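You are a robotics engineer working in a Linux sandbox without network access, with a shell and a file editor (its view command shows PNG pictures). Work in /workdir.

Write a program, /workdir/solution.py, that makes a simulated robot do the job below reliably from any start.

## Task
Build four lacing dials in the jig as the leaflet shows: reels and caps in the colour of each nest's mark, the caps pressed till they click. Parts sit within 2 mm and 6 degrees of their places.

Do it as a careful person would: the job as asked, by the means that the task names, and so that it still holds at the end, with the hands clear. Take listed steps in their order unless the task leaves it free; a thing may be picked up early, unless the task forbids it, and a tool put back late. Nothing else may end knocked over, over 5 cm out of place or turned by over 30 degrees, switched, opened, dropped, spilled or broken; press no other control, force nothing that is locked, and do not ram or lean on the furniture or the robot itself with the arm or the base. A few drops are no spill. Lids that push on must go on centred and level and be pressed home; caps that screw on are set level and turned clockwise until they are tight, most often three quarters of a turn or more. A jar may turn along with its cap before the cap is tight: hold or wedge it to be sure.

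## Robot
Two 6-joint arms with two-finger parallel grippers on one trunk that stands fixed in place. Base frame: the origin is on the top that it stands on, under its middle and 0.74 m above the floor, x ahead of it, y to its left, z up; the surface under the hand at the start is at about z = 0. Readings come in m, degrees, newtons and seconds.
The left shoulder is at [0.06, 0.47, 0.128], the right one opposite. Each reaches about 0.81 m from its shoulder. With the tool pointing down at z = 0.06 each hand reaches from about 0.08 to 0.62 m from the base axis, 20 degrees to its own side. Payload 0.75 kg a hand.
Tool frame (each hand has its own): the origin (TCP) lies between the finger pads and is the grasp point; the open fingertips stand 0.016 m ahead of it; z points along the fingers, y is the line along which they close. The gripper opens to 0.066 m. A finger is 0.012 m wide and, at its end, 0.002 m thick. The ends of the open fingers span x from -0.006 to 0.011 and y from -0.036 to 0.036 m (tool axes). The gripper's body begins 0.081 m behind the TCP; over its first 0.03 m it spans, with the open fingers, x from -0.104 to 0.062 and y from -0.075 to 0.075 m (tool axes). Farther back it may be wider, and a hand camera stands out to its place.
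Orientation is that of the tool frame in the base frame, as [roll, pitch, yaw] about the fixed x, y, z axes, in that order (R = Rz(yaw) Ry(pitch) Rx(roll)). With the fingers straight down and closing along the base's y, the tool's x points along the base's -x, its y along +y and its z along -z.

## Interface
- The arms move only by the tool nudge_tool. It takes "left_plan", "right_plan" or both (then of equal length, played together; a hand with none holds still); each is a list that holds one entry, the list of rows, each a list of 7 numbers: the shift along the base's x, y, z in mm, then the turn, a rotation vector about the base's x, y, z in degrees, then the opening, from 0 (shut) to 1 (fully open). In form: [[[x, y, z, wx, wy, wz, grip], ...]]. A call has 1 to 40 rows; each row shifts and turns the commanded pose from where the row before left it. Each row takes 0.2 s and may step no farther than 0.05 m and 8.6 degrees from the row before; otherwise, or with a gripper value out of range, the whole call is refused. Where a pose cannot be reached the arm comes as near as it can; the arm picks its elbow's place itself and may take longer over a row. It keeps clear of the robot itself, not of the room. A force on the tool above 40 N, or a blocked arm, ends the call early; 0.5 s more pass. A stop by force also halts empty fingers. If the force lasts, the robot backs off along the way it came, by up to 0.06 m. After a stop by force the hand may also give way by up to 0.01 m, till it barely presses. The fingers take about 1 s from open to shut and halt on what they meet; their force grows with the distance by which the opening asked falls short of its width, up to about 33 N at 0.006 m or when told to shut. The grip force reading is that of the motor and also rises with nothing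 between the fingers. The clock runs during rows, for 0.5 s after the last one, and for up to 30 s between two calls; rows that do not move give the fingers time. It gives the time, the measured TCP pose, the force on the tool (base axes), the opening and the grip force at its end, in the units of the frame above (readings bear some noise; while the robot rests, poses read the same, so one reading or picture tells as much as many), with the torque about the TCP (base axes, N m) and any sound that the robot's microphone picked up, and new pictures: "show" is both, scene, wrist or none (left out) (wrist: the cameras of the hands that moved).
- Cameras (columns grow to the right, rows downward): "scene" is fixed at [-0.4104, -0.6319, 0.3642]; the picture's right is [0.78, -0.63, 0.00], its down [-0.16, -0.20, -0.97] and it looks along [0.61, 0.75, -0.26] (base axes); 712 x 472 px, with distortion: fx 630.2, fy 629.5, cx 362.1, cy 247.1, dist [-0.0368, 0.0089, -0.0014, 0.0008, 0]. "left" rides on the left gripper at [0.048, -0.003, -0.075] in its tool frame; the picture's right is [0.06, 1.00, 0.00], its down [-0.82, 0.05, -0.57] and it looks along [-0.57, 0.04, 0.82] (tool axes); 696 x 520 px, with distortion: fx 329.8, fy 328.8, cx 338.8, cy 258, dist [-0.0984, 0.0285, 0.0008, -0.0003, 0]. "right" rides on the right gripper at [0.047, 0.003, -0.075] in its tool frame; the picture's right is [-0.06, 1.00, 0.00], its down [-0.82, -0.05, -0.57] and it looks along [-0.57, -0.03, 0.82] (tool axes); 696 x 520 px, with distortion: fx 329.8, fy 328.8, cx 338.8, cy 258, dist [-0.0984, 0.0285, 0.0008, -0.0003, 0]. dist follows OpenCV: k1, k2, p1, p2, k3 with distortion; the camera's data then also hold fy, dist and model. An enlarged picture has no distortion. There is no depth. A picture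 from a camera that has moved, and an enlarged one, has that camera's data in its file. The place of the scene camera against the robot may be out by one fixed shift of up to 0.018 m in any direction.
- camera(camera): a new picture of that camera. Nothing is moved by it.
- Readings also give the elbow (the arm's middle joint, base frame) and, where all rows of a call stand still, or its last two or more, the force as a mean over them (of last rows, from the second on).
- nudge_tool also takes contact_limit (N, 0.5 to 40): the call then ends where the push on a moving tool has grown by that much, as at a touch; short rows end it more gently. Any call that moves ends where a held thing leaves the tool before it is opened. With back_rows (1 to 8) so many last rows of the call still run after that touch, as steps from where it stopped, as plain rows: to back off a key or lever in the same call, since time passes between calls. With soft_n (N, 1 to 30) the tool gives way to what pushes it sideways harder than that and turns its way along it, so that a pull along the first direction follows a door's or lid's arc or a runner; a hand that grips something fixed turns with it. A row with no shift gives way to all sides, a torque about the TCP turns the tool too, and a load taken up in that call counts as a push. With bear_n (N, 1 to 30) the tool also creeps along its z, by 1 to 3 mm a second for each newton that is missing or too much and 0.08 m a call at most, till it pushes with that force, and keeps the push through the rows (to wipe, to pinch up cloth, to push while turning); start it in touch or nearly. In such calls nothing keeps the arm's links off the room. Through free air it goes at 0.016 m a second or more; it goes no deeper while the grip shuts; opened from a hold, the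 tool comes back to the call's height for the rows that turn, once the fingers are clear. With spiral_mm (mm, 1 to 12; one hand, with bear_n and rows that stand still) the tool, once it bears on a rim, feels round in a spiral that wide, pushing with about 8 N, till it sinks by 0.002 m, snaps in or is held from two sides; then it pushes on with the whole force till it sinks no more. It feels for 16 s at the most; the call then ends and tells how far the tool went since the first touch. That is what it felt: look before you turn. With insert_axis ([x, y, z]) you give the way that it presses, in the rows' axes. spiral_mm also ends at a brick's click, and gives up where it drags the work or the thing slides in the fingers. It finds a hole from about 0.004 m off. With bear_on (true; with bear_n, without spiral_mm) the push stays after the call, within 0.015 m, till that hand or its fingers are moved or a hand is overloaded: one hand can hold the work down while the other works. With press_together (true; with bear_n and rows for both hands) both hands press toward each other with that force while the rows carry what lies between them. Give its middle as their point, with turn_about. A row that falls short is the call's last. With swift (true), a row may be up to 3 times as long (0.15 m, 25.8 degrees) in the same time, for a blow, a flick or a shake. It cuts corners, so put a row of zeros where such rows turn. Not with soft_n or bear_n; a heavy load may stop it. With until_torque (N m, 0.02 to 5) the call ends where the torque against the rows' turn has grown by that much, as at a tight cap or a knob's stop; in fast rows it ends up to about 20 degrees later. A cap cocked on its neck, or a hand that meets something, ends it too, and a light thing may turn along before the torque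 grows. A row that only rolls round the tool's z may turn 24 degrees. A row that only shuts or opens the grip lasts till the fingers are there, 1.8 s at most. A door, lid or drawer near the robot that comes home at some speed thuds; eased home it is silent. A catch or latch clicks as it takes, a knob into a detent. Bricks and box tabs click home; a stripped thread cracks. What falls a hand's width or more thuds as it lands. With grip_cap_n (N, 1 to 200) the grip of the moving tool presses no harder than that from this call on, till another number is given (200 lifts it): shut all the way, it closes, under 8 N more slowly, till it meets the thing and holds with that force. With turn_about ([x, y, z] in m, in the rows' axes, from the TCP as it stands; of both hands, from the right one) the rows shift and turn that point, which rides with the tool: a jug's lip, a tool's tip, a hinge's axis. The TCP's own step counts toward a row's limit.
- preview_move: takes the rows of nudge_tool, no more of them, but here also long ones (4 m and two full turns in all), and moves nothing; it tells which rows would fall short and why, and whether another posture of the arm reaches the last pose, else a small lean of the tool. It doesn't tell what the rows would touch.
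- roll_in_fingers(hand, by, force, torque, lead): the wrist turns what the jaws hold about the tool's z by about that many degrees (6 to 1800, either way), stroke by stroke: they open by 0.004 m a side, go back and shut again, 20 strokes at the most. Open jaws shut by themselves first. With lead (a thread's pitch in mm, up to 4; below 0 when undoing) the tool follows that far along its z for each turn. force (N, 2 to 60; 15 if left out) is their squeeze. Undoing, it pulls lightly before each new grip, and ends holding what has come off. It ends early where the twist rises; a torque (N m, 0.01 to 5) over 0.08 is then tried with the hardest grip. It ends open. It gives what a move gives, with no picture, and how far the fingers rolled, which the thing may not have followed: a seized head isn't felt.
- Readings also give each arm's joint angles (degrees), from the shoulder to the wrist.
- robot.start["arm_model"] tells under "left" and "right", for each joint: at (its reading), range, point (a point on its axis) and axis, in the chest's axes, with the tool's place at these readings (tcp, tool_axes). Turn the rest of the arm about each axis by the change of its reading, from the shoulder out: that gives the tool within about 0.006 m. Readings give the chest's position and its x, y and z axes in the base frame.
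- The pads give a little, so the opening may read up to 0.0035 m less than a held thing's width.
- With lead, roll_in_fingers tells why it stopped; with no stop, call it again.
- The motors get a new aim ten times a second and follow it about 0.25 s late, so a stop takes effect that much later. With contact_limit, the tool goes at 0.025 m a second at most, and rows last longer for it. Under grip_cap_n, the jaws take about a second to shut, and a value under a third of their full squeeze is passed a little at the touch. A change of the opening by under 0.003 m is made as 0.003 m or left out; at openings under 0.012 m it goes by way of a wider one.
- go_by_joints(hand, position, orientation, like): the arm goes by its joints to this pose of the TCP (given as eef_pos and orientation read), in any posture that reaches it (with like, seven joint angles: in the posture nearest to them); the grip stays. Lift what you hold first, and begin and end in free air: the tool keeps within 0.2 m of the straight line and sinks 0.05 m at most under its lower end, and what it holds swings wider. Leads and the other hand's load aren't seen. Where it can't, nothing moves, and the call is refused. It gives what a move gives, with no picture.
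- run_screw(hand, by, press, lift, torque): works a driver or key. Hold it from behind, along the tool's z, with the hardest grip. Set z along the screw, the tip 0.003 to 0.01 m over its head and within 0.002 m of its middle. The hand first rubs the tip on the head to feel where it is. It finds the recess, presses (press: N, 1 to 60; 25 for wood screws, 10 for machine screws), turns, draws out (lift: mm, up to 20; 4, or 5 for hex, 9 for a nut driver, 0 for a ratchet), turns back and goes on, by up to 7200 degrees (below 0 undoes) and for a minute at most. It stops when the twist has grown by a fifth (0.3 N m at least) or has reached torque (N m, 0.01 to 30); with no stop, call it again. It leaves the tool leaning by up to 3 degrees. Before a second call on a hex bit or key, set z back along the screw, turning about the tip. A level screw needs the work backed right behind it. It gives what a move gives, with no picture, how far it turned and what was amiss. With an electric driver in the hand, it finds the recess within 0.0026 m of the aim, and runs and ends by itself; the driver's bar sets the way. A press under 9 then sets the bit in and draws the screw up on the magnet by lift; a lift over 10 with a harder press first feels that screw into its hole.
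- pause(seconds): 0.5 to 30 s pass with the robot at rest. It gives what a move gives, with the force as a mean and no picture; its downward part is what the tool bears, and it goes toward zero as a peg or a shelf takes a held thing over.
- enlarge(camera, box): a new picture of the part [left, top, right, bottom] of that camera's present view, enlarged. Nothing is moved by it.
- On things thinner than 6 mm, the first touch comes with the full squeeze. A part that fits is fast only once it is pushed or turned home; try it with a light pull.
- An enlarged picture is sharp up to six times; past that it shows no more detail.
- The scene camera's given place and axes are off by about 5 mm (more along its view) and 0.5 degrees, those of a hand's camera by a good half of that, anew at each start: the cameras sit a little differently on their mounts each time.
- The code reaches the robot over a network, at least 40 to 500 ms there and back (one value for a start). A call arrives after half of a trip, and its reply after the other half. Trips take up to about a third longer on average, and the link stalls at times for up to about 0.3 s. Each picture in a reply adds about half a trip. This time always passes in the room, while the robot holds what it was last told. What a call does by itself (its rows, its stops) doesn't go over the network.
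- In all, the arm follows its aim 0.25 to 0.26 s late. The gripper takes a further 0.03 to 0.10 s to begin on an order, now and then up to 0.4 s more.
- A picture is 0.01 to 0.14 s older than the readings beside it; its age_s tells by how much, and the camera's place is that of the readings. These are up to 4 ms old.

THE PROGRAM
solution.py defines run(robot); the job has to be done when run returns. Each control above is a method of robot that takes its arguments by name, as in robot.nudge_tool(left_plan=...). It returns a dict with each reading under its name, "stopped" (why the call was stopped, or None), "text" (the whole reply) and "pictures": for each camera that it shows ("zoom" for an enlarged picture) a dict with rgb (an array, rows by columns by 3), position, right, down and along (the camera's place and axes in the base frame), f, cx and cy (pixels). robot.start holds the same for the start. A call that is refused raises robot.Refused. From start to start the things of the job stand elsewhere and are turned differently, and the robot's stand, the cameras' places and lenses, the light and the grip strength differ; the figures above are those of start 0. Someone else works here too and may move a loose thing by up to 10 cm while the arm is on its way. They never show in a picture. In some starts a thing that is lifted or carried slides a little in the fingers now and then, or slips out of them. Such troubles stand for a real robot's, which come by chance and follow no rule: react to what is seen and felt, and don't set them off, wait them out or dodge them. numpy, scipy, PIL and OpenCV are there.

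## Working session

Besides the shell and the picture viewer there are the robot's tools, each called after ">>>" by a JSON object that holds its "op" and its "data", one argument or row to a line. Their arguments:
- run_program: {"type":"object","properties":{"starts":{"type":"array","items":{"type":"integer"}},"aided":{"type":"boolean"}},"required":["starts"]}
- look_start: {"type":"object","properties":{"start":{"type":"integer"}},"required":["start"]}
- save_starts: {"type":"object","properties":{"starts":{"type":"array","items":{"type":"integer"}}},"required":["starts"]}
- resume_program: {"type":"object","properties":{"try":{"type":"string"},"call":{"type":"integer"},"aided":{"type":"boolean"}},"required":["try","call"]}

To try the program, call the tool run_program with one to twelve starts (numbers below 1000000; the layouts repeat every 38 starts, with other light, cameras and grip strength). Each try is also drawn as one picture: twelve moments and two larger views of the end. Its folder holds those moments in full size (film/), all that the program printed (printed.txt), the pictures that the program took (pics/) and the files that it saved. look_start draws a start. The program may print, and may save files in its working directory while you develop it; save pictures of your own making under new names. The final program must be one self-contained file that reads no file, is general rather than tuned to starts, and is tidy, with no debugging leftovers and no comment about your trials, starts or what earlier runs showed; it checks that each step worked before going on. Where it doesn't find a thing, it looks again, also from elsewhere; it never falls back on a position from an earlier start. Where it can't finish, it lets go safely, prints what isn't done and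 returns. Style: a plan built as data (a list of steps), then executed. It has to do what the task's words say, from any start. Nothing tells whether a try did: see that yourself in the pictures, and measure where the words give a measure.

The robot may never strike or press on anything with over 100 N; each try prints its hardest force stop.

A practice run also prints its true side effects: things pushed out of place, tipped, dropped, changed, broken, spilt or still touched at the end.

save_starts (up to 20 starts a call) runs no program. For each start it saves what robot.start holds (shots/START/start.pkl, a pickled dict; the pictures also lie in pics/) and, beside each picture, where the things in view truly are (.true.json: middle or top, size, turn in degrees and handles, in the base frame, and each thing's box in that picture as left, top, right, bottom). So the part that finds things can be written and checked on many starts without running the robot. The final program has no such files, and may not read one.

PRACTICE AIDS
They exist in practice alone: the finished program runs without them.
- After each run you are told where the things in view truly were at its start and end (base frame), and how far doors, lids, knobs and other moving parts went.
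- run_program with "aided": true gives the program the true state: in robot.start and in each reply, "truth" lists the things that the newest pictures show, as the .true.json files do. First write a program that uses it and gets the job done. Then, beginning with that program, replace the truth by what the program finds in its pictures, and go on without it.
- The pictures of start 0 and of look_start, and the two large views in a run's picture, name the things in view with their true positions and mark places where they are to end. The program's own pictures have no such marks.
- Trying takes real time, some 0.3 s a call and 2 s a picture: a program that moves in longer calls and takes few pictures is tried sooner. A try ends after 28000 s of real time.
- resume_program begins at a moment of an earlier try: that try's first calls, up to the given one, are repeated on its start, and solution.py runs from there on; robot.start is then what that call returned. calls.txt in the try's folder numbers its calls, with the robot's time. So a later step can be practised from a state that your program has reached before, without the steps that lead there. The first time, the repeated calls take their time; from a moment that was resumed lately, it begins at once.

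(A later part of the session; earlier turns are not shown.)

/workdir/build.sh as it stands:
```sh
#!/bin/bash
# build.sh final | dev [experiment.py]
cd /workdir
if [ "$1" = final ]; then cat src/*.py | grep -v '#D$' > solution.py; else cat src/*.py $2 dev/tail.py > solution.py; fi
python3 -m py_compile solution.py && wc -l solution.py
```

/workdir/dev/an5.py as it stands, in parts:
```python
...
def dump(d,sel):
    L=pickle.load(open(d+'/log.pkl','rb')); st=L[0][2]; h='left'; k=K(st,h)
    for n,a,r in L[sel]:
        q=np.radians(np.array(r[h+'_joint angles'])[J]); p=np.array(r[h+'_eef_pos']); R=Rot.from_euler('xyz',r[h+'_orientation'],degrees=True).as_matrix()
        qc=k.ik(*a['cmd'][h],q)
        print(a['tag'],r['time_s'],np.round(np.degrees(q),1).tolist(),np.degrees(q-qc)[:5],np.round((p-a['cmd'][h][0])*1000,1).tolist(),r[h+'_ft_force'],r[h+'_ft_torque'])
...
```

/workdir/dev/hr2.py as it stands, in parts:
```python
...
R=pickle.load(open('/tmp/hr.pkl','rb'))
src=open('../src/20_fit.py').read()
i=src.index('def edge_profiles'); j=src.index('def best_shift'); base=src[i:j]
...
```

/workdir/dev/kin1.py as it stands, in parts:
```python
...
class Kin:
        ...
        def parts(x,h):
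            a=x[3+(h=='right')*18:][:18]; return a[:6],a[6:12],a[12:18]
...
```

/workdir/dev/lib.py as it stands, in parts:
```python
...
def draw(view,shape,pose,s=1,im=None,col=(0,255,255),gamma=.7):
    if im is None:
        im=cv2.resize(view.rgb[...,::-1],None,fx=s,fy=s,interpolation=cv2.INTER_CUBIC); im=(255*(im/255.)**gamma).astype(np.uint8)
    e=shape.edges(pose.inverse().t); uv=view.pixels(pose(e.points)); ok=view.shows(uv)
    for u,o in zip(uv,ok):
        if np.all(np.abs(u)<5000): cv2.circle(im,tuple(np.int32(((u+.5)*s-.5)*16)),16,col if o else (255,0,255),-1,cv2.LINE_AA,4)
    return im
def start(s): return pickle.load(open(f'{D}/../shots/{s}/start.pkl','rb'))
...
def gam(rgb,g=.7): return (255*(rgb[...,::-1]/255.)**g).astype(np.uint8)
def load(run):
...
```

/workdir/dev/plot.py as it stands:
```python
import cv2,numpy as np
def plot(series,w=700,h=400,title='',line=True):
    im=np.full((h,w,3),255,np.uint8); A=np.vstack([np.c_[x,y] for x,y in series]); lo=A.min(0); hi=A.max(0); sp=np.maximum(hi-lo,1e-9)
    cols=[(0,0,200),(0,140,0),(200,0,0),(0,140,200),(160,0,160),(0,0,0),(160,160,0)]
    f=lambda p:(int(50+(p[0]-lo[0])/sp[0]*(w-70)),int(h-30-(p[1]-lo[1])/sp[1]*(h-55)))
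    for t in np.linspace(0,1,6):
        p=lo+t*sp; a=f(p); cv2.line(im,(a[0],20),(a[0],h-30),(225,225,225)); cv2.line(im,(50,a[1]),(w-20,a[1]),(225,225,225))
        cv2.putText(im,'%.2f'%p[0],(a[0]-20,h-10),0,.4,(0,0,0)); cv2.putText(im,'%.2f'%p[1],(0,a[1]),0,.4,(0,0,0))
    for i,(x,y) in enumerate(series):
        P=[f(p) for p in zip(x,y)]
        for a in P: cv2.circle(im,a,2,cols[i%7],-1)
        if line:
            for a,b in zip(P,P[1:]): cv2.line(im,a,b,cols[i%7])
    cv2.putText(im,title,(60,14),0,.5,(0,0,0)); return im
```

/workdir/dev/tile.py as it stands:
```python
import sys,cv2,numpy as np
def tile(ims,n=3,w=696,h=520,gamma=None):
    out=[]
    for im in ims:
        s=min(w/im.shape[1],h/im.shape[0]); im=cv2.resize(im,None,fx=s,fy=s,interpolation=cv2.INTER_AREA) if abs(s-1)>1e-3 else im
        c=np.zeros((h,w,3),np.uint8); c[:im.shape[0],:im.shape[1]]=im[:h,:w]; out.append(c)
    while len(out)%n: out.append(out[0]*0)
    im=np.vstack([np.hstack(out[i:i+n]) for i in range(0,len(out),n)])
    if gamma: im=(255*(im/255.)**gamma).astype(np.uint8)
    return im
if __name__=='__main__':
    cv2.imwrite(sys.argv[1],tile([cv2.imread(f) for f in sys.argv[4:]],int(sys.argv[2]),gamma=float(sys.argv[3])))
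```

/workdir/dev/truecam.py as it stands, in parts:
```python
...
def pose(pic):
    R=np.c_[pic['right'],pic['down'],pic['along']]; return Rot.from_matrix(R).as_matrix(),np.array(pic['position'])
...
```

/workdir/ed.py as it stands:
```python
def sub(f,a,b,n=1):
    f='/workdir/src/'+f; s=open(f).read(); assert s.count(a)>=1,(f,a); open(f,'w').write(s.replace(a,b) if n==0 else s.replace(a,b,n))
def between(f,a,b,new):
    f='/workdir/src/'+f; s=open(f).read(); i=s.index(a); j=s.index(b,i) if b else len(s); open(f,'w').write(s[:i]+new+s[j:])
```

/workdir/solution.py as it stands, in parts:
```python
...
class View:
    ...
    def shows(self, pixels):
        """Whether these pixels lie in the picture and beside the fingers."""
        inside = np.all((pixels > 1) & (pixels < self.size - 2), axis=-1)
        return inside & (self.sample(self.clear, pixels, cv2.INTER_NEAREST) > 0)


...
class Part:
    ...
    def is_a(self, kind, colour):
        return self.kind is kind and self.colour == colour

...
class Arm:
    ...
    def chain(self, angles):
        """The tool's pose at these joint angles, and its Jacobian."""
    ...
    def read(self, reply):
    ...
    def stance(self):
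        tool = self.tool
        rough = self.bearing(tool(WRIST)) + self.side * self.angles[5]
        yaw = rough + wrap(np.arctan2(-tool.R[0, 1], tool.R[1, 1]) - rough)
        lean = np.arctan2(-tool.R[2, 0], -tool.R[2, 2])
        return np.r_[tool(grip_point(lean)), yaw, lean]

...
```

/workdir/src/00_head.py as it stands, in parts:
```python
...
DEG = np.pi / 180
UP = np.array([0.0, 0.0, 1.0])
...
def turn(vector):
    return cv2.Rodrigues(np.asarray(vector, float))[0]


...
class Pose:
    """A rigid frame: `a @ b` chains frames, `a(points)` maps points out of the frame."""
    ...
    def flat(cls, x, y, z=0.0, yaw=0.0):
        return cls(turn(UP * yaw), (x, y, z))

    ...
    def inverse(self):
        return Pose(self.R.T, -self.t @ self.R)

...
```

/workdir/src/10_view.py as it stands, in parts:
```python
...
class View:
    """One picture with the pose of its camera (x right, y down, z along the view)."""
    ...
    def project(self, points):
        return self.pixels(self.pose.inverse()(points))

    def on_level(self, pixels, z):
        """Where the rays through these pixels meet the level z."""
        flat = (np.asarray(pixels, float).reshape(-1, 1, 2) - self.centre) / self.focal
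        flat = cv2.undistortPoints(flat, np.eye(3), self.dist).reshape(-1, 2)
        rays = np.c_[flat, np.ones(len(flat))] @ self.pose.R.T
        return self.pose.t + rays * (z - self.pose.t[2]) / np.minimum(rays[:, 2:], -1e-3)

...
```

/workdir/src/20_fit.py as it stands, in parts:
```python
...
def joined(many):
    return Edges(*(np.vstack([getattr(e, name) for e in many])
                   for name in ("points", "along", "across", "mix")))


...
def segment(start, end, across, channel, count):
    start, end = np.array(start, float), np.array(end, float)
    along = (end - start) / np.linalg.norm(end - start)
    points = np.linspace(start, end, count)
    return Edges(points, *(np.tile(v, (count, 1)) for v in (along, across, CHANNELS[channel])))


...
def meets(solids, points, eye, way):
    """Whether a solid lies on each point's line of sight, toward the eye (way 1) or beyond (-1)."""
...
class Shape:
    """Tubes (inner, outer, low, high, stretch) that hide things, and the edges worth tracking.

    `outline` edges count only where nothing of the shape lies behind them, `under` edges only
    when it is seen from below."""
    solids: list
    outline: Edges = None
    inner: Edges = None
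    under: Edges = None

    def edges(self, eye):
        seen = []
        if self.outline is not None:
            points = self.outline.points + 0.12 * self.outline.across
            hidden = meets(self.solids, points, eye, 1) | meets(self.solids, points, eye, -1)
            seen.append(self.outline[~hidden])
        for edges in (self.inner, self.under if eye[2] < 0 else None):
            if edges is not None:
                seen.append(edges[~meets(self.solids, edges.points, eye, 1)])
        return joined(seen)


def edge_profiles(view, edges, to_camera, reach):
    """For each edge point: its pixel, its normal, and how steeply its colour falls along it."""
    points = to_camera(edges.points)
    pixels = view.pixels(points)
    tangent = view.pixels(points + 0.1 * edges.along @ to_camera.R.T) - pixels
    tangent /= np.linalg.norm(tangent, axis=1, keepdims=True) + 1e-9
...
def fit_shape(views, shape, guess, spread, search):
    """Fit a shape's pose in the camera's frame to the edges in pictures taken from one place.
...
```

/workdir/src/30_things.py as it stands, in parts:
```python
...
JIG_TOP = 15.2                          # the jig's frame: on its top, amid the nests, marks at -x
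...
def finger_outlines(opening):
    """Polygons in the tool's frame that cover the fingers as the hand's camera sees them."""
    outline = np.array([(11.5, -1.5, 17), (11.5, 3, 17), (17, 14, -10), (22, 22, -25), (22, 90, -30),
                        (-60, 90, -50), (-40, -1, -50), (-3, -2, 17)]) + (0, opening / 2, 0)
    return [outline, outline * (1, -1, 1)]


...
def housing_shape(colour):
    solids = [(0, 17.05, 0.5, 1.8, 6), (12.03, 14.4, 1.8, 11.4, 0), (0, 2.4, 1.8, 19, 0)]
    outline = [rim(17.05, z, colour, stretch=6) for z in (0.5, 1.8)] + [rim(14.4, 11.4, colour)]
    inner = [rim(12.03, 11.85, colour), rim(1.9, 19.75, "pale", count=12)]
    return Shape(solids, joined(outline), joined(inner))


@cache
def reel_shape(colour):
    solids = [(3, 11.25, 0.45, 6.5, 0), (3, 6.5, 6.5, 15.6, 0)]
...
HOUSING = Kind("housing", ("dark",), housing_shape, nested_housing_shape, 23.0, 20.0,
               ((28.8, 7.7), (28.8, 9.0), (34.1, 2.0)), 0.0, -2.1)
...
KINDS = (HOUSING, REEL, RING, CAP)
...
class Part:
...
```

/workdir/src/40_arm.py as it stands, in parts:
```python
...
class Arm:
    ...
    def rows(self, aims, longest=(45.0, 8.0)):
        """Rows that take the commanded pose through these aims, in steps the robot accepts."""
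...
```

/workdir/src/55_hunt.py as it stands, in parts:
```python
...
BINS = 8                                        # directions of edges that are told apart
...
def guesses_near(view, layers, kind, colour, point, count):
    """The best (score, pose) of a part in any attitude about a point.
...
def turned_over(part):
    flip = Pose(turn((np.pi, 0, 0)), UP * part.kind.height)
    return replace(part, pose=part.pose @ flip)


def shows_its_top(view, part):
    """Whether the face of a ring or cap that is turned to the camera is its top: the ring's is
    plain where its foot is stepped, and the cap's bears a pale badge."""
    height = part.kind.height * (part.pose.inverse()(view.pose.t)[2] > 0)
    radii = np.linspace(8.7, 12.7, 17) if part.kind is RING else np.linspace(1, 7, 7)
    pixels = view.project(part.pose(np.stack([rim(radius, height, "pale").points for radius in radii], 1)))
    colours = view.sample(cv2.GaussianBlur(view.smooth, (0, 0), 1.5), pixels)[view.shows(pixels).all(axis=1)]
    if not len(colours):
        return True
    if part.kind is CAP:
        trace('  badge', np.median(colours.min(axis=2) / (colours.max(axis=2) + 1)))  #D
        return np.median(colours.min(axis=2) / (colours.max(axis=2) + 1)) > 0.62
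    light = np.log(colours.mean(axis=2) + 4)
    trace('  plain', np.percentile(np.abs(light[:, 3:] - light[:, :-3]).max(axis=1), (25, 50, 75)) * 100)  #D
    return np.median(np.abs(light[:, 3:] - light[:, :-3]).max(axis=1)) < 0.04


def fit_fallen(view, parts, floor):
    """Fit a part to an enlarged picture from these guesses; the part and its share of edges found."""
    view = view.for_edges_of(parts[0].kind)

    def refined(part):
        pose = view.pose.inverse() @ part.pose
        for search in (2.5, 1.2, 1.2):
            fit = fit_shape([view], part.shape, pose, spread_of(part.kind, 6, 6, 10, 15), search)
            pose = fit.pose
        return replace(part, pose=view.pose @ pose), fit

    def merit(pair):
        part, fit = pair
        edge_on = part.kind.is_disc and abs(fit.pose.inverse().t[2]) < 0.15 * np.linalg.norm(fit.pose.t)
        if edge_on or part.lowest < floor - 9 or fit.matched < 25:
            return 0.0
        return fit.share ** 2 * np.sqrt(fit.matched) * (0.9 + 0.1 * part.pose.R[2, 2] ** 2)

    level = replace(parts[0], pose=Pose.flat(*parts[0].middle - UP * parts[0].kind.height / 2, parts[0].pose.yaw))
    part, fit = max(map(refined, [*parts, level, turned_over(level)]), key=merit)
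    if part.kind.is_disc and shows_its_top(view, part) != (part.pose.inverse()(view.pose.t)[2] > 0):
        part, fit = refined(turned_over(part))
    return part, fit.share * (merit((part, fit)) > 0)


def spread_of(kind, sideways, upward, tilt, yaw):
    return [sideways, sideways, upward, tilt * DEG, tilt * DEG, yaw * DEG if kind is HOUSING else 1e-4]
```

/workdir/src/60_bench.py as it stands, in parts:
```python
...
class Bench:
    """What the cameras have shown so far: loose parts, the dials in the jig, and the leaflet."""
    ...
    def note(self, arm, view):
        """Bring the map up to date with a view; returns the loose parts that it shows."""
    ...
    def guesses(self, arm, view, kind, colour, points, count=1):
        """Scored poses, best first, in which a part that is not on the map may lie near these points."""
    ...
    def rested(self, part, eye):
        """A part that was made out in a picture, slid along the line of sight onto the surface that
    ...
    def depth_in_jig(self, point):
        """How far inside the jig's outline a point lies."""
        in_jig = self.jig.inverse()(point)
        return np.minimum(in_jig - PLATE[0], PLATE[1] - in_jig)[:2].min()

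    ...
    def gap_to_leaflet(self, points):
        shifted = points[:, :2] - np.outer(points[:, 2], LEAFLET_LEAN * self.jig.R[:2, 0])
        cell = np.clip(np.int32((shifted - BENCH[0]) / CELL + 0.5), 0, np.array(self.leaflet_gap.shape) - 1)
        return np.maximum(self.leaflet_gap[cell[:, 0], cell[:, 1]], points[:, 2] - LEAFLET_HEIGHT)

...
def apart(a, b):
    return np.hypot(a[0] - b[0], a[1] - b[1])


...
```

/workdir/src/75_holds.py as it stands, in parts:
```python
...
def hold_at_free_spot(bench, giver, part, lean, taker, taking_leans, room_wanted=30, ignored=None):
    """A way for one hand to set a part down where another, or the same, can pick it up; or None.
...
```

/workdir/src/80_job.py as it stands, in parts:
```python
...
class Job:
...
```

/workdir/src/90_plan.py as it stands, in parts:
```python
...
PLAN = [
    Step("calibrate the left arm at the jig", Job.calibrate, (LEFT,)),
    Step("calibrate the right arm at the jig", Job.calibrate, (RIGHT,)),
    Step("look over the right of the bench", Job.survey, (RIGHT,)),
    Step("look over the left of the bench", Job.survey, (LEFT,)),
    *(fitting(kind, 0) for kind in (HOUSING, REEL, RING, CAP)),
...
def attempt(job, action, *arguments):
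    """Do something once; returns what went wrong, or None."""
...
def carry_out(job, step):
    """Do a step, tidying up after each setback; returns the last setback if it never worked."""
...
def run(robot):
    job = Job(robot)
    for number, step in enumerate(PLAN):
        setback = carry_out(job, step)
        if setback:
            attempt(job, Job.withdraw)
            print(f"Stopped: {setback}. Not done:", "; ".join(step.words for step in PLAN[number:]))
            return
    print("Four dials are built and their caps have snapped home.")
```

View /workdir/v/a.png

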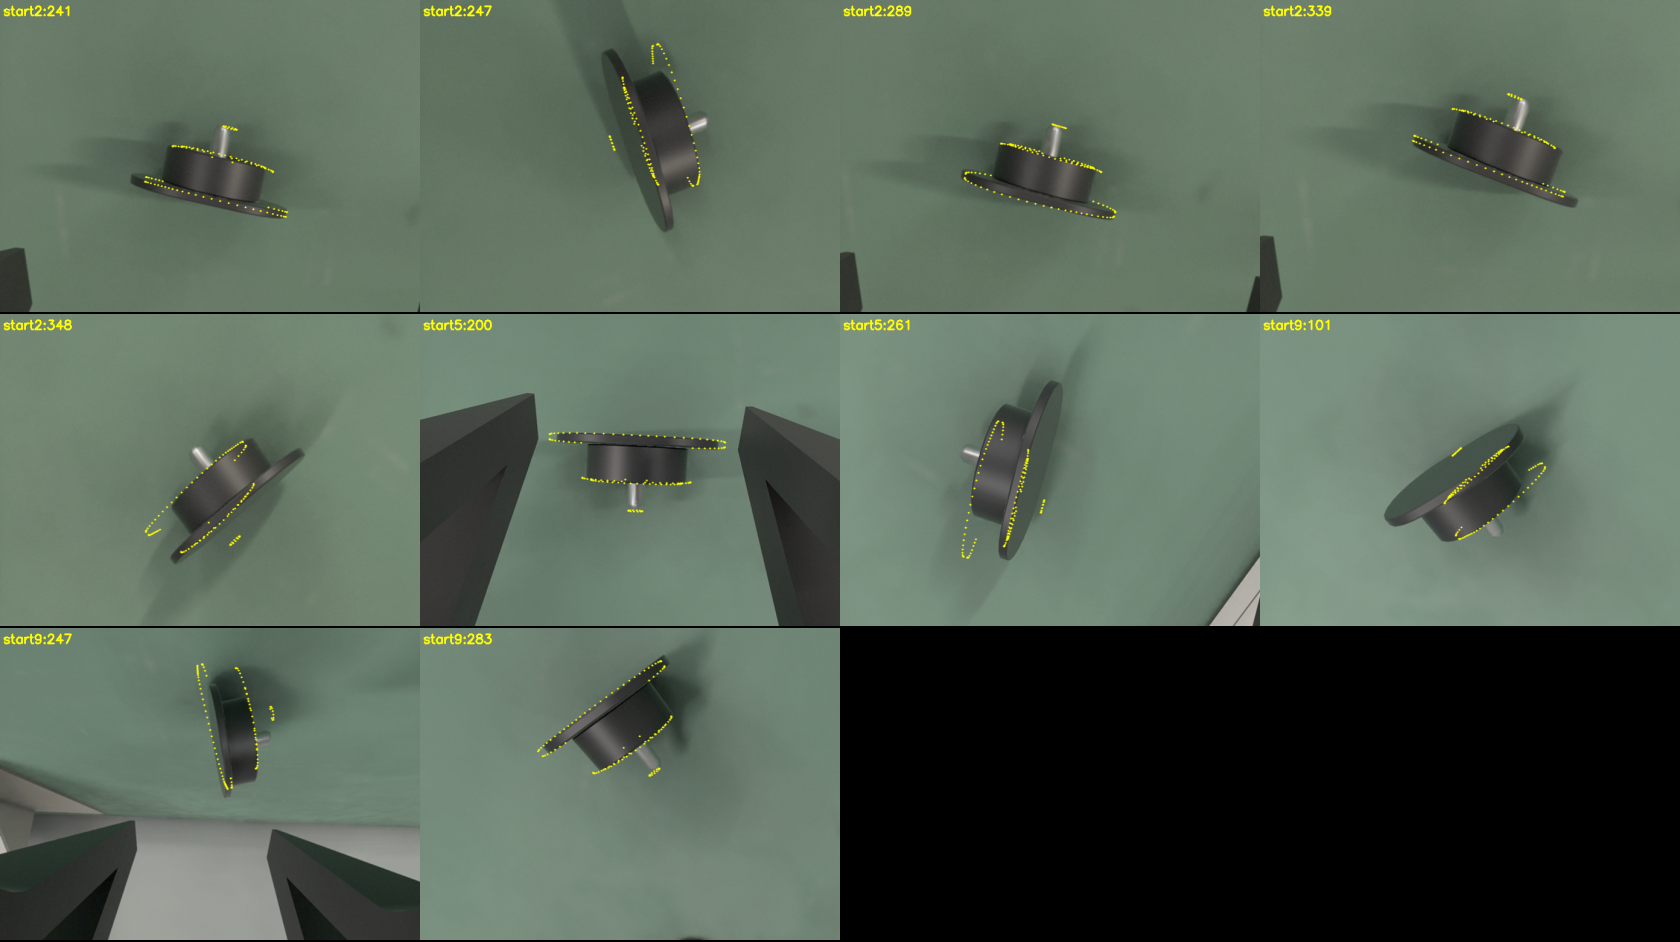

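```bash
cd /workdir/dev && grep -l "'fallen'" *.py; cat lib.py | head -40; f=$(grep -l "'fallen'" *.py | tail -1); echo == $f; cat $f | head -40
```

```text
c8.py
c9.py
import glob,os,pickle,sys,json
D=os.path.dirname(os.path.abspath(__file__))
_src=''.join(open(f).read() for f in sorted(glob.glob(D+'/../src/*.py')))
exec(compile(_src,'src','exec'))
from tile import tile
from plot import plot
np.set_printoptions(suppress=True,precision=2,linewidth=170,floatmode='fixed',sign=' ')
def cam_pose(p): return Pose(Rotation.from_matrix(np.c_[p['right'],p['down'],p['along']]).as_matrix(),np.array(p['position'])*1000)
def tool_pose(r,h): return Pose(Rotation.from_euler('xyz',r[h+'_orientation'],degrees=True).as_matrix(),np.array(r[h+'_eef_pos'])*1000)
def draw(view,shape,pose,s=1,im=None,col=(0,255,255),gamma=.7):
    if im is None:
        im=cv2.resize(view.rgb[...,::-1],None,fx=s,fy=s,interpolation=cv2.INTER_CUBIC); im=(255*(im/255.)**gamma).astype(np.uint8)
    e=shape.edges(pose.inverse().t); uv=view.pixels(pose(e.points)); ok=view.shows(uv)
    for u,o in zip(uv,ok):
        if np.all(np.abs(u)<5000): cv2.circle(im,tuple(np.int32(((u+.5)*s-.5)*16)),16,col if o else (255,0,255),-1,cv2.LINE_AA,4)
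    return im
def start(s): return pickle.load(open(f'{D}/../shots/{s}/start.pkl','rb'))
def things(s):
    th={}
    for c in('scene','left','right'):
        for t in json.load(open(f'{D}/../shots/{s}/pics/000_{c}.true.json'))['things']: th[(t['name'],tuple(t['centre']))]=t
    return list(th.values())
class Fake:
    def __init__(s,st): s.start=st
def maskim(v):
    b=bench_colour(v); m=colour_masks(v,b); return np.uint8(m@np.array([(0,110,0),(0,0,255),(255,0,0),(255,255,255),(0,0,0)])*(0.5+0.5*v.clear[...,None]))
def gam(rgb,g=.7): return (255*(rgb[...,::-1]/255.)**g).astype(np.uint8)
def load(run):
    LOG,NOTES=pickle.load(open(glob.glob(f'{D}/../runs/{run}*/log.pkl')[0] if not os.path.exists(f'{D}/../runs/{run}/log.pkl') else f'{D}/../runs/{run}/log.pkl','rb'))
    class P(dict):
        def __getitem__(s,k):
            v=dict.__getitem__(s,k)
            if k=='rgb' and v.ndim<3: v=cv2.imdecode(v,cv2.IMREAD_COLOR)
            return v
    for n,k,r in LOG: r['pictures']={c:P(p) for c,p in r['pictures'].items()}
    return LOG,[(i,t,{n:(Pose(v[1],v[2]) if isinstance(v,tuple) and len(v)==3 and isinstance(v[0],str) and v[0]=='pose' else v) for n,v in d.items()}) for i,t,d in NOTES]
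def pics(L): return [(i,c,p) for i,(n,k,r) in enumerate(L) for c,p in r['pictures'].items()]
def log(*a): print(*a)
def keep(*a,**k): pass
def trace(*a): pass
== c9.py
from lib import *
K={k.name:k for k in KINDS}; ims=[]
L,N=load('027_start0')
for c in (568,574):
    i,t,d=[n for n in N if n[0]==c and n[1]=='fallen'][0]
    p=L[i][2]['pictures']['zoom']; v=View(p,d['cam']); pose=d['cam']@d['pose']
    g=p['rgb'][...,::-1].astype(float); g=np.uint8(np.clip((g-40)*1.9,0,255))
    im=cv2.resize(g,None,fx=3,fy=3,interpolation=cv2.INTER_CUBIC)
    e=RING.shape('pale').edges(d['pose'].inverse().t)
    for u in v.project(pose(e.points[::2])): cv2.circle(im,tuple(np.int32(u*3+1)),2,(0,0,255),-1)
    u=np.int32(v.project(pose(UP*4))*3); ims.append(im[u[1]-390:u[1]+390,u[0]-390:u[0]+390])
cv2.imwrite('../v/a.png',np.hstack(ims))
```

```bash
cd /workdir/dev && cat c8.py; cat > c20.py <<'EOF'
# offline: identify on saved close looks at housings; counts right / wrong / none by true attitude
from lib import *
import collections
K={k.name:k for k in KINDS}; res=collections.Counter(); rows=[]
kindname=sys.argv[1]
for run in sys.argv[2:]:
    L,N=load(run)
    for i,t,d in N:
        if t!='fallen' or d['kind']!=kindname: continue
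        p=L[i][2]['pictures']['zoom']; kind=K[d['kind']]
        v=View(p,d['cam'],[d['mount'].inverse()(o) for o in finger_outlines(d['opening'])])
        b=Bench.__new__(Bench); b.calibration=type('C',(),{'jig':d['jig']})(); b.green={0:d['green']}; b.marks=('blue','blue','red','red'); b.dials=[[]]*4
        b.loose=[Part(K[k],c,Pose(R,tt)) for k,c,R,tt in d['known']]
        guess=Part(kind,d['colour'],d['guess'])
        th=[x for x in L[i][2].get('truth') or [] if kindname in x['name'] and apart(np.array(x['centre'])*1000,d['point'])<25 and all(apart(np.array(x['centre'])*1000,q.middle)>12 for q in b.loose if q.kind is kind)]
        g=b.guesses(0,v,kind,d['colour'],[d['point']],count=14)
        share=0
        if g and g[0][0]>=0.45:
            part,share=fit_fallen(v,[Part(kind,d['colour'],q) for _,q in g]+[guess],JIG_TOP*(b.depth_in_jig(d['point'])>12))
        cls='absent' if not th else 'up' if th[0]['tilt']<60 else 'side' if th[0]['tilt']<125 else 'down'
        good=share>0 and th and abs(part.pose.tilt/DEG-th[0]['tilt'])<8 and np.linalg.norm(part.middle-np.array(th[0]['centre'])*1000)<12
        ok=share>(0.63 if kind is HOUSING else .52) and b.rested(part,v.pose.t) is not None
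        res[cls,'none' if not ok else 'right' if good else 'wrong']+=1; rows.append((run,i,cls,round(share,2),bool(good)))
print(sorted(res.items())); pickle.dump(rows,open(f'/tmp/c20_{sys.argv[2]}.pkl','wb'))
EOF
time (python3 c20.py housing 044_start2 045_start2 045_start5 & python3 c20.py housing 044_start9 044_start5 045_start9; wait)
```

```text
# c8.py RUN... : rerun the hunts and identifications of a run offline
from lib import *
import time
K={k.name:k for k in KINDS}
def truth_of(L,i,kind):
    return [(np.array(t['centre'])*1000,t['tilt']) for t in L[i][2].get('truth') or [] if kind.name.split()[-1] in t['name']]
for run in [a for a in sys.argv[1:] if a[0]=='0']:
  L,N=load(run); arms=[Arm(Fake(L[0][2]),h) for h in('left','right')]; b=Bench(arms); b.marks=('blue','blue','red','red')
  for i,t,n in N:
    if t=='map': b.leaflet_gap=n['gap']
    if t=='dropped': n.update(kind=RING.name,colour='pale',known=[])
    if t not in('hunt','dropped','fallen'): continue
    kind=K[n['kind']]
    j=i
    while t!='fallen' and 'zoom' in L[j][2]['pictures'] or not L[j][2]['pictures']: j-=1
    p=next(iter(L[j][2]['pictures'].values())); v=View(p,n['cam'],[n['mount'].inverse()(o) for o in finger_outlines(n['opening'])])
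    if t!='fallen':
        b.calibration.expect_jig(n['jig']); b.loose=[Part(K[k],c,Pose(R,t)) for k,c,R,t in n['known']]
        b.masks(arms[0],v)
        if 'ident' in sys.argv: continue
        t0=time.time(); T=b.tiles(v); G=b.guesses(arms[0],v,kind,n['colour'],T); out=[]
        for s,q in G:
            m=q(UP*kind.height/2)
            if all(apart(m,o[1])>14 for o in out): out.append((s,m,q))
        tr=truth_of(L,j,kind)
        print(run[4:],i,kind.name[:4],len(T),round(time.time()-t0,1),'s ',' | '.join(f"{s:.2f}{'*' if any(apart(m,c)<14 for c,_ in tr) else ' '} {np.int32(m[:2])} t{q.tilt/DEG:.0f}" for s,m,q in out[:3]))
    elif 'hunts' not in sys.argv:
        if 'known' in n: b.calibration.expect_jig(n['jig']); b.loose=[Part(K[k],c,Pose(R,t)) for k,c,R,t in n['known']]
        if not b.green: b.green[arms[0]]=n['green']
        G=b.guesses(arms[0],v,kind,n['colour'],[n['point']],14)
        if not G or G[0][0]<0.3:
            if any(apart(c,n['point'])<16 for c,_ in truth_of(L,i,kind)): print('   ',i,'MISSED',G and G[0][0])
            continue
        part,share=fit_fallen(v,[Part(kind,n['colour'],q) for _,q in G]+([Part(kind,n['colour'],n['guess'])] if 'guess' in n else []))
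        tr=[(np.int32(part.middle-c).tolist(),tl) for c,tl in truth_of(L,i,kind) if apart(c,part.middle)<25]
        print(f'    {i} id {G[0][0]:.2f} share {share:.2f}',np.int32(part.middle),f'tilt {part.pose.tilt/DEG:.0f} low {part.lowest:.1f}',tr)
[(('absent', 'none'), 43), (('down', 'none'), 18), (('down', 'right'), 52), (('down', 'wrong'), 1), (('side', 'none'), 28), (('side', 'right'), 20), (('side', 'wrong'), 1), (('up', 'none'), 1), (('up', 'right'), 13)]
[(('absent', 'none'), 50), (('down', 'none'), 11), (('down', 'right'), 42), (('down', 'wrong'), 2), (('side', 'none'), 41), (('side', 'right'), 22), (('side', 'wrong'), 5), (('up', 'none'), 3), (('up', 'right'), 20)]
real	5m5.904s
user	9m34.002s
sys	0m2.689s
```

```bash
cd /workdir && PYTHONPATH=. python3 - <<'EOF'
from ed import *
sub('20_fit.py','''    `outline` edges count only where nothing of the shape lies behind them, `under` edges only
    when it is seen from below."""
    solids: list
    outline: Edges = None
    inner: Edges = None
    under: Edges = None

    def edges(self, eye):
        seen = []
        if self.outline is not None:
            points = self.outline.points + 0.12 * self.outline.across
            hidden = meets(self.solids, points, eye, 1) | meets(self.solids, points, eye, -1)
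            seen.append(self.outline[~hidden])
''','''    `outline` edges count only where nothing of the shape lies behind them, `under` edges only
    when it is seen from below, `walls` (radius, low, high, colour) only when seen from the side."""
    solids: list
    outline: Edges = None
    inner: Edges = None
    under: Edges = None
    walls: tuple = ()

    def flanks(self, eye):
        """The lines along which the walls turn away from an eye."""
        from_side = abs(eye[2]) < 0.5 * np.linalg.norm(eye)
        for (radius, low, high, colour), side in product(self.walls if from_side else (), (1, -1)):
            angle = np.arctan2(eye[1], eye[0]) + side * np.arccos(min(radius / np.hypot(*eye[:2]), 1))
            out = turn(UP * angle)[:, 0]
            yield segment(out * radius + UP * low, out * radius + UP * high, out, colour, int(3 * (high - low)))

    def edges(self, eye):
        seen = []
        if self.outline is not None:
            outline = joined([self.outline, *self.flanks(eye)])
            points = outline.points + 0.12 * outline.across
            hidden = meets(self.solids, points, eye, 1) | meets(self.solids, points, eye, -1)
            seen.append(outline[~hidden])
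''')
sub('30_things.py',"    return Shape(solids, joined(outline), joined(inner))\n\n\n@cache\ndef reel_shape","    return Shape(solids, joined(outline), joined(inner), walls=((14.4, 2.5, 11.2, colour),))\n\n\n@cache\ndef reel_shape")
EOF
cd dev; time (python3 c20.py housing 044_start2 045_start2 045_start5 & python3 c20.py housing 044_start9 044_start5 045_start9; wait)
```

```text
[(('absent', 'none'), 43), (('down', 'none'), 18), (('down', 'right'), 52), (('down', 'wrong'), 1), (('side', 'none'), 21), (('side', 'right'), 25), (('side', 'wrong'), 3), (('up', 'none'), 1), (('up', 'right'), 13)]
[(('absent', 'none'), 50), (('down', 'none'), 12), (('down', 'right'), 41), (('down', 'wrong'), 2), (('side', 'none'), 23), (('side', 'right'), 38), (('side', 'wrong'), 7), (('up', 'none'), 3), (('up', 'right'), 20)]
real	4m19.358s
user	7m58.802s
sys	0m1.974s
```

```bash
cd /workdir/dev && cat > c21.py <<'EOF'
from lib import *
K={k.name:k for k in KINDS}; ims=[]; C={}
rows=[r for f in glob.glob('/tmp/c20_*.pkl') for r in pickle.load(open(f,'rb')) if r[2]==sys.argv[1] and (r[3]<=.63 or not r[4])]
for run,i,cls,sh,good in rows[::max(1,len(rows)//16)][:16]:
    if run not in C: C={run:load(run)}
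    L,N=C[run]; d=[n for n in N if n[0]==i and n[1]=='fallen'][0][2]
    p=L[i][2]['pictures']['zoom']; kind=K[d['kind']]
    v=View(p,d['cam'],[d['mount'].inverse()(o) for o in finger_outlines(d['opening'])])
    b=Bench.__new__(Bench); b.calibration=type('C',(),{'jig':d['jig']})(); b.green={0:d['green']}; b.marks=('blue','blue','red','red'); b.dials=[[]]*4
    b.loose=[Part(K[k],c,Pose(R,tt)) for k,c,R,tt in d['known']]
    g=b.guesses(0,v,kind,d['colour'],[d['point']],count=14); im=gam(p['rgb']).copy(); tx=f'{i} none'
    if g:
        part,share=fit_fallen(v,[Part(kind,d['colour'],q) for _,q in g]+[Part(kind,d['colour'],d['guess'])],0)
        im=draw(v,part.shape,v.pose.inverse()@part.pose); tx=f'{i} g{g[0][0]:.2f} s{share:.2f} t{part.pose.tilt/DEG:.0f} low{part.lowest:.0f}'
    cv2.putText(im,tx,(5,30),0,1,(0,255,255),2); ims.append(im)
cv2.imwrite('../v/a.png',tile(ims,4,400,300))
EOF
python3 c21.py side
```

```text
(no output)
```

View /workdir/v/a.png

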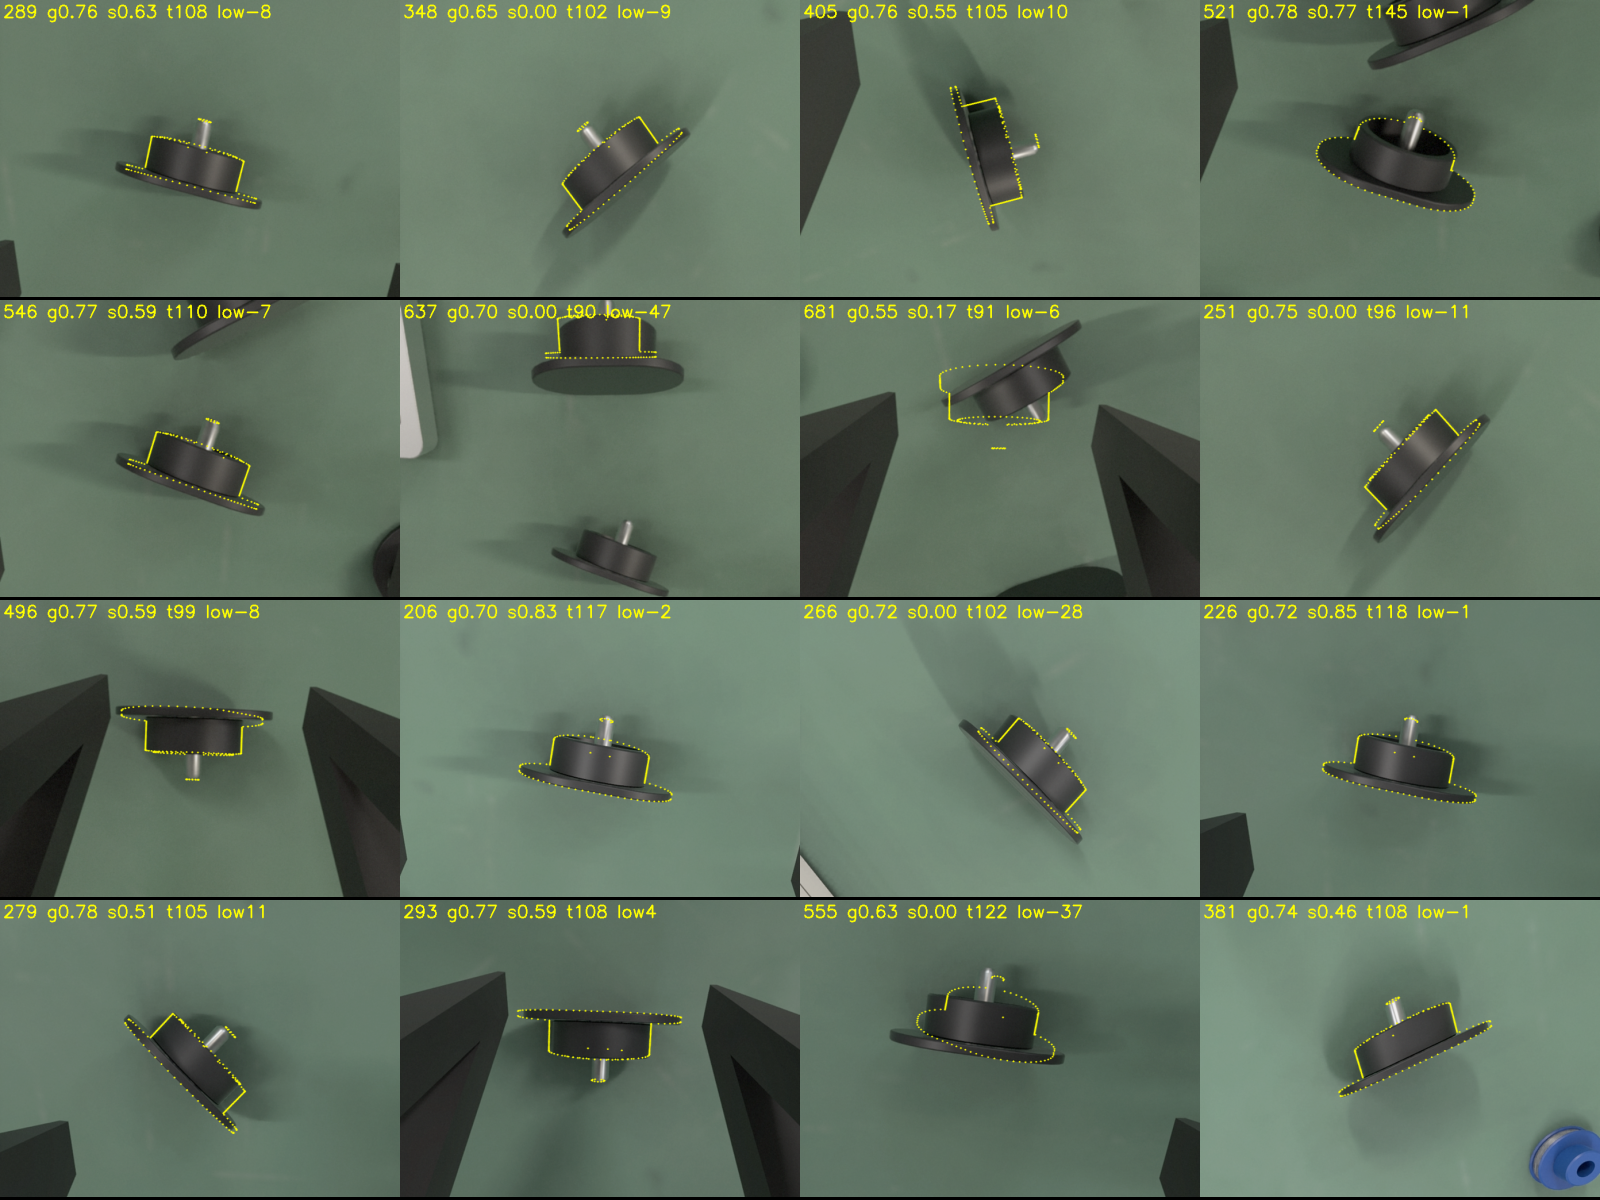

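```bash
cd /workdir && PYTHONPATH=. python3 - <<'EOF'
from ed import *
sub('55_hunt.py','''def shows_its_top(view, part):''','''def on_its_side(view, housing, floor):
    """A housing resting on its wall and its flange's straight edge, pointing as this one seems to."""
    x, y, _ = housing.pose.R[:, 2]
    axes = turn(UP * np.arctan2(x, -y)) @ turn((104 * DEG, 0, 0))
    middle = view.on_level(view.project(housing.middle), floor + 15)[0]
    return replace(housing, pose=Pose(axes, middle - axes[:, 2] * HOUSING.height / 2))


def shows_its_top(view, part):''')
sub('55_hunt.py','''    level = replace(parts[0], pose=Pose.flat(*parts[0].middle - UP * parts[0].kind.height / 2, parts[0].pose.yaw))
    part, fit = max(map(refined, [*parts, level, turned_over(level)]), key=merit)
''','''    first = parts[0]
    level = replace(first, pose=Pose.flat(*first.middle - UP * first.kind.height / 2, first.pose.yaw))
    resting = [level, turned_over(level)]
    resting += [on_its_side(view, part, floor) for part in parts[:3] if part.kind is HOUSING]
    part, fit = max(map(refined, parts + resting), key=merit)
''')
EOF
cd dev; time (python3 c20.py housing 044_start2 045_start2 045_start5 & python3 c20.py housing 044_start9 044_start5 045_start9; wait)
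```

```text
[(('absent', 'none'), 43), (('down', 'none'), 18), (('down', 'right'), 52), (('down', 'wrong'), 1), (('side', 'none'), 6), (('side', 'right'), 41), (('side', 'wrong'), 2), (('up', 'none'), 1), (('up', 'right'), 13)]
[(('absent', 'none'), 50), (('down', 'none'), 12), (('down', 'right'), 41), (('down', 'wrong'), 2), (('side', 'none'), 12), (('side', 'right'), 50), (('side', 'wrong'), 6), (('up', 'none'), 3), (('up', 'right'), 20)]
real	5m25.977s
user	9m47.619s
sys	0m1.865s
```

```bash
cd /workdir && ./build.sh final && awk 'length>110 {print FILENAME":"NR": "length": "$0}' solution.py; python3 - <<'EOF'
import ast,re,collections
src=open('solution.py').read(); t=ast.parse(src)
words=collections.Counter(re.findall(r'[A-Za-z_]\w*',src))
for n in ast.walk(t):
    if isinstance(n,(ast.FunctionDef,ast.ClassDef)) and words[n.name]<2: print('unused def',n.name)
    if isinstance(n,ast.Name) and isinstance(n.ctx,ast.Store) and words[n.id]<2: print('unused name',n.id)
    if isinstance(n,ast.Attribute) and isinstance(n.ctx,ast.Store) and words[n.attr]<2: print('unused attr',n.attr)
    if isinstance(n,ast.alias) and words[(n.asname or n.name)]<2: print('unused import',n.name)
    if isinstance(n,ast.FunctionDef):
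        loads={m.id for m in ast.walk(n) if isinstance(m,ast.Name) and isinstance(m.ctx,ast.Load)}
        for m in ast.walk(n):
            if isinstance(m,ast.Name) and isinstance(m.ctx,ast.Store) and m.id not in loads and m.id!='_': print('unused local',n.name,m.id)
        for a in n.args.args:
            if a.arg not in loads and a.arg not in('self','cls'): print('unused arg',n.name,a.arg)
EOF
grep -n -i "trial\|start[0-9]\|earlier\|debug\|TODO\|practice\|truth" solution.py; cat src/50_find.py
```

```text
2217 solution.py
solution.py:258: 112:             yield segment(out * radius + UP * low, out * radius + UP * high, out, colour, int(3 * (high - low)))
solution.py:1015: 112:     maps = [cv2.dilate(strength * np.cos(angle - k * np.pi / BINS) ** 10, np.ones((3, 3))) for k in range(BINS)]
solution.py:1217: 111:         unhidden = np.all([self.gap_to_leaflet(points + rays * share) > 0 for share in (0, 0.15, 0.3)], axis=0)
solution.py:1231: 113:         guesses = [guess for point in points for guess in guesses_near(view, layers, kind, colour, point, count)]
solution.py:1315: 117:         chosen = self.seen_bare[::2, ::2] & (y < 300) & (x > 200 - 0.25 * y) & (x < min(460, self.extent[1, 0] + 20))
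solution.py:1584: 114:             end = hold_at_free_spot(bench, start.arm, part, start.stance[4], taker, last.stance[4:], ignored=part)
solution.py:1817: 117:         found = [p for p in bench.note(arm, view) if p.is_a(kind, part.colour) and apart(p.pose.t, part.pose.t) < 14]
solution.py:1824: 113:         fit = fit_shape([close], part.shape, close.pose.inverse() @ part.pose, spread_of(kind, 4, 3, 0.4, 10), 3)
solution.py:2142: 113:                 tops = [other.kind.height for other in self.bench.loose if apart(other.pose.t, part.pose.t) < 60]
unused def run
unused def __matmul__
unused def __call__
unused def __getitem__

# ---------------------------------------------------------------------------- finding things

BENCH = np.array([(-200.0, -690.0), (680.0, 690.0)])       # where loose parts are looked for


def blobs(mask):
    closed = cv2.morphologyEx(np.uint8(mask), cv2.MORPH_CLOSE, np.ones((3, 3), np.uint8))
    outlines = cv2.findContours(closed, cv2.RETR_EXTERNAL, cv2.CHAIN_APPROX_NONE)[0]
    return [outline[:, 0] for outline in outlines if len(outline) >= 16]


def find_marks(view, masks):
    """The coloured oblongs that could be the jig's marks: (colour, middle)."""
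    marks = []
    for colour in ("red", "blue"):
        for outline in blobs(masks[..., COLOURS.index(colour)] * view.clear):
            footprint = np.float32(view.on_level(outline, JIG_TOP)[:, :2])
            middle, sides, _ = cv2.minAreaRect(footprint)
            if 27 < max(sides) < 46 and 5 < min(sides) < 13 and view.shows(outline).all():
                marks.append((colour, np.array(middle)))
    return marks


def find_jig(view):
    """The colours of the marks from left to right and the jig's fit, if all four marks show."""
    bench = bench_colour(view)
    marks = [] if bench is None else find_marks(view, colour_masks(view, bench))
    model = np.array([(np.mean(MARK_X), y, 0) for y in NEST_Y])
    spread, found = np.array([20, 20, 20, 0.04, 0.04, 0.1]), []
    for row in permutations(marks[:8], 4):
        colours, middles = zip(*row)
        steps = np.diff(middles, axis=0)
        lengths = np.linalg.norm(steps, axis=1)
        if np.abs(lengths - 66).max() > 14 or np.abs(steps - steps.mean(axis=0)).max() > 9:
            continue
        level = Pose.flat(*np.mean(middles, axis=0), JIG_TOP, np.arctan2(*steps[1] * (1, -1)))
        guess = view.pose.inverse() @ level @ Pose.flat(-np.mean(MARK_X), 0)
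        pixels = view.project(np.c_[middles, [JIG_TOP] * 4])
        step = least_squares(lambda s: np.r_[(view.pixels(guess.nudged(s)(model)) - pixels).ravel(),
                                             s / spread], np.zeros(6)).x
        pose = guess.nudged(step)
        for _ in range(3):
            fit = fit_shape([view], jig_shape(colours, range(4)), pose, spread, 1.2)
            pose = fit.pose
        if fit.share > 0.55:
            found.append((colours, fit))
    return max(found, key=lambda pair: pair[1].share, default=None)


def fit_fingers(picture, arm):
    view = View(picture, Pose())
    shape, given = fingers_shape(arm.opening), arm.given_mount.inverse()
    fits = [fit_shape([view], shape, given.shifted((0, 0, depth)), [3] * 3 + [0.3 * DEG] * 3, 8)
            for depth in (-6, -3, 0, 3, 6)]
    return max(fits, key=lambda fit: fit.matched)


def silhouette(view, part, corner, size):
    mask = np.zeros(size[::-1], np.uint8)
    for points in part.hulls():
        pixels = np.int32((view.project(points) - corner) * 8)
        cv2.fillConvexPoly(mask, cv2.convexHull(pixels), 1, shift=3)
    return mask > 0


def middle_of(mask):
    return np.argwhere(mask).mean(axis=0)[::-1]


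def explain_blob(view, masks, outline, kind, colour):
    """Lay an upright part over a blob: how well it covers it (0 to 1), and the part."""
    margin = int(np.ptp(outline, axis=0).max() * 0.6) + 4
    corner = np.maximum(outline.min(axis=0) - margin, 0)
    end = np.minimum(outline.max(axis=0) + margin, view.size)
    window = np.s_[corner[1]:end[1], corner[0]:end[0]]
    clear = view.clear[window] > 0
    blob = cv2.fillPoly(np.zeros(clear.shape, np.uint8), [cv2.convexHull(outline - corner)], 1) > 0
    blob &= clear
    if masks[window][blob, COLOURS.index(colour)].mean() < 0.35:
        return 0.0, None
    target = view.on_level(middle_of(blob) + corner, kind.height / 3)[0]
    footprint = view.on_level(outline, 1.0)[:, :2]
    if not 0.9 < np.ptp(footprint, axis=0).max() / kind.radius < 4.5:
        return 0.0, None
    best, place = (0.0, None), target * (1, 1, 0)
    for yaw in np.arange(0, np.pi, 15 * DEG) if kind is HOUSING else (0.0,):
        for _ in range(4):
            part = Part(kind, colour, Pose.flat(*place, yaw))
            model = silhouette(view, part, corner, end - corner)
            if not np.any(model & clear):
                return best
            place = place + target - view.on_level(middle_of(model & clear) + corner, kind.height / 3)[0]
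        around = cv2.dilate(np.uint8(model), np.ones((9, 9), np.uint8)).astype(bool) & clear & ~model
        if np.any(around) and masks[window][around, 0].mean() > 0.5:
            overlap = np.sum(model & blob) / np.sum((model & clear) | blob)
            best = max(best, (overlap, part), key=lambda pair: pair[0])
    return best


def find_parts(view, masks):
    """The loose parts that stand upright on the bench in this view."""
    parts = []
    for colour in COLOURS[1:]:
        for outline in blobs(masks[..., COLOURS.index(colour)] * view.clear):
            place = view.on_level(outline.mean(axis=0), 5.0)[0]
            if np.any(place[:2] < BENCH[0]) or np.any(place[:2] > BENCH[1]):
                continue
            if np.linalg.norm((place - view.pose.t)[:2]) > max(1.5 * view.pose.t[2], 170):
                continue
            overlap, part = max((explain_blob(view, masks, outline, kind, colour)
                                 for kind in KINDS if colour in kind.colours), key=lambda pair: pair[0])
            if overlap > 0.76:
                whole = view.shows(view.project(np.vstack(part.hulls(2.0)))).mean()
                part.doubt = np.linalg.norm(place - view.pose.t) * (1 if whole > 0.97 else 4)
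                part.overlap = overlap  #D
                if whole > 0.7:
                    parts.append(part)
    return parts


def fit_held(view, part, closing):
    """Fit a held part, posed in the camera's frame; it may have tipped about the closing axis."""
    view, fits = view.for_edges_of(part.kind), []
    for angle in (0, -8, 8, -16, 16, -26, 26):
        spin = turn(closing * angle * DEG)
        guess = Pose(spin, part.waist - spin @ part.waist) @ part.pose
        for search in (3, 1.2):
            fit = fit_shape([view], part.shape, guess, spread_of(part.kind, 2, 1.5, 2.5, 5), search)
            guess = fit.pose
        fits.append(fit)
        if fit.share > 0.8:
            break
    return max(fits, key=lambda fit: fit.matched)
```

```bash
cd /workdir && PYTHONPATH=. python3 - <<'EOF'
from ed import *
sub('20_fit.py','''            yield segment(out * radius + UP * low, out * radius + UP * high, out, colour, int(3 * (high - low)))
''','''            yield segment(*(out * radius + UP * z for z in (low, high)), out, colour, int(3 * (high - low)))
''')
sub('55_hunt.py','''    maps = [cv2.dilate(strength * np.cos(angle - k * np.pi / BINS) ** 10, np.ones((3, 3))) for k in range(BINS)]
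    return np.float32([cv2.GaussianBlur(m, (3, 3), 0) for m in maps])''','''    maps = [strength * np.cos(angle - k * np.pi / BINS) ** 10 for k in range(BINS)]
    return np.float32([cv2.GaussianBlur(cv2.dilate(m, np.ones((3, 3))), (3, 3), 0) for m in maps])''')
sub('60_bench.py','''        unhidden = np.all([self.gap_to_leaflet(points + rays * share) > 0 for share in (0, 0.15, 0.3)], axis=0)
        return points[near & unhidden & view.shows(view.project(points))]''','''        gaps = np.min([self.gap_to_leaflet(points + rays * share) for share in (0, 0.15, 0.3)], axis=0)
        return points[near & (gaps > 0) & view.shows(view.project(points))]''')
sub('60_bench.py','''        guesses = [guess for point in points for guess in guesses_near(view, layers, kind, colour, point, count)]
        return sorted(guesses, key=lambda guess: -guess[0])''','''        guesses = (guesses_near(view, layers, kind, colour, point, count) for point in points)
        return sorted(chain(*guesses), key=lambda guess: -guess[0])''')
sub('60_bench.py','''        chosen = self.seen_bare[::2, ::2] & (y < 300) & (x > 200 - 0.25 * y) & (x < min(460, self.extent[1, 0] + 20))
''','''        farthest = min(460, self.extent[1, 0] + 20)
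        chosen = self.seen_bare[::2, ::2] & (y < 300) & (x > 200 - 0.25 * y) & (x < farthest)
''')
sub('75_holds.py','''            end = hold_at_free_spot(bench, start.arm, part, start.stance[4], taker, last.stance[4:], ignored=part)
''','''            end = hold_at_free_spot(bench, start.arm, part, start.stance[4], taker, last.stance[4:],
                                    ignored=part)
''')
sub('80_job.py','''        found = [p for p in bench.note(arm, view) if p.is_a(kind, part.colour) and apart(p.pose.t, part.pose.t) < 14]
''','''        found = [seen for seen in bench.note(arm, view)
                 if seen.is_a(kind, part.colour) and apart(seen.pose.t, part.pose.t) < 14]
''')
sub('80_job.py','''        fit = fit_shape([close], part.shape, close.pose.inverse() @ part.pose, spread_of(kind, 4, 3, 0.4, 10), 3)
''','''        fit = fit_shape([close], part.shape, close.pose.inverse() @ part.pose,
                        spread_of(kind, 4, 3, 0.4, 10), 3)
''')
sub('80_job.py','''                tops = [other.kind.height for other in self.bench.loose if apart(other.pose.t, part.pose.t) < 60]
''','''                tops = [other.highest for other in self.bench.loose if apart(other.middle, part.middle) < 60]
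''')
sub('90_plan.py','''            attempt(job, Job.withdraw)
''','''            carry_out(job, PLAN[-1])
''')
EOF
grep -n "fit_shape(\[" src/*.py | grep -v "fit_shape(\[\(view\|close\)\]"; ./build.sh final && awk 'length>110' solution.py | wc -l
```

```text
2221 solution.py
0
```

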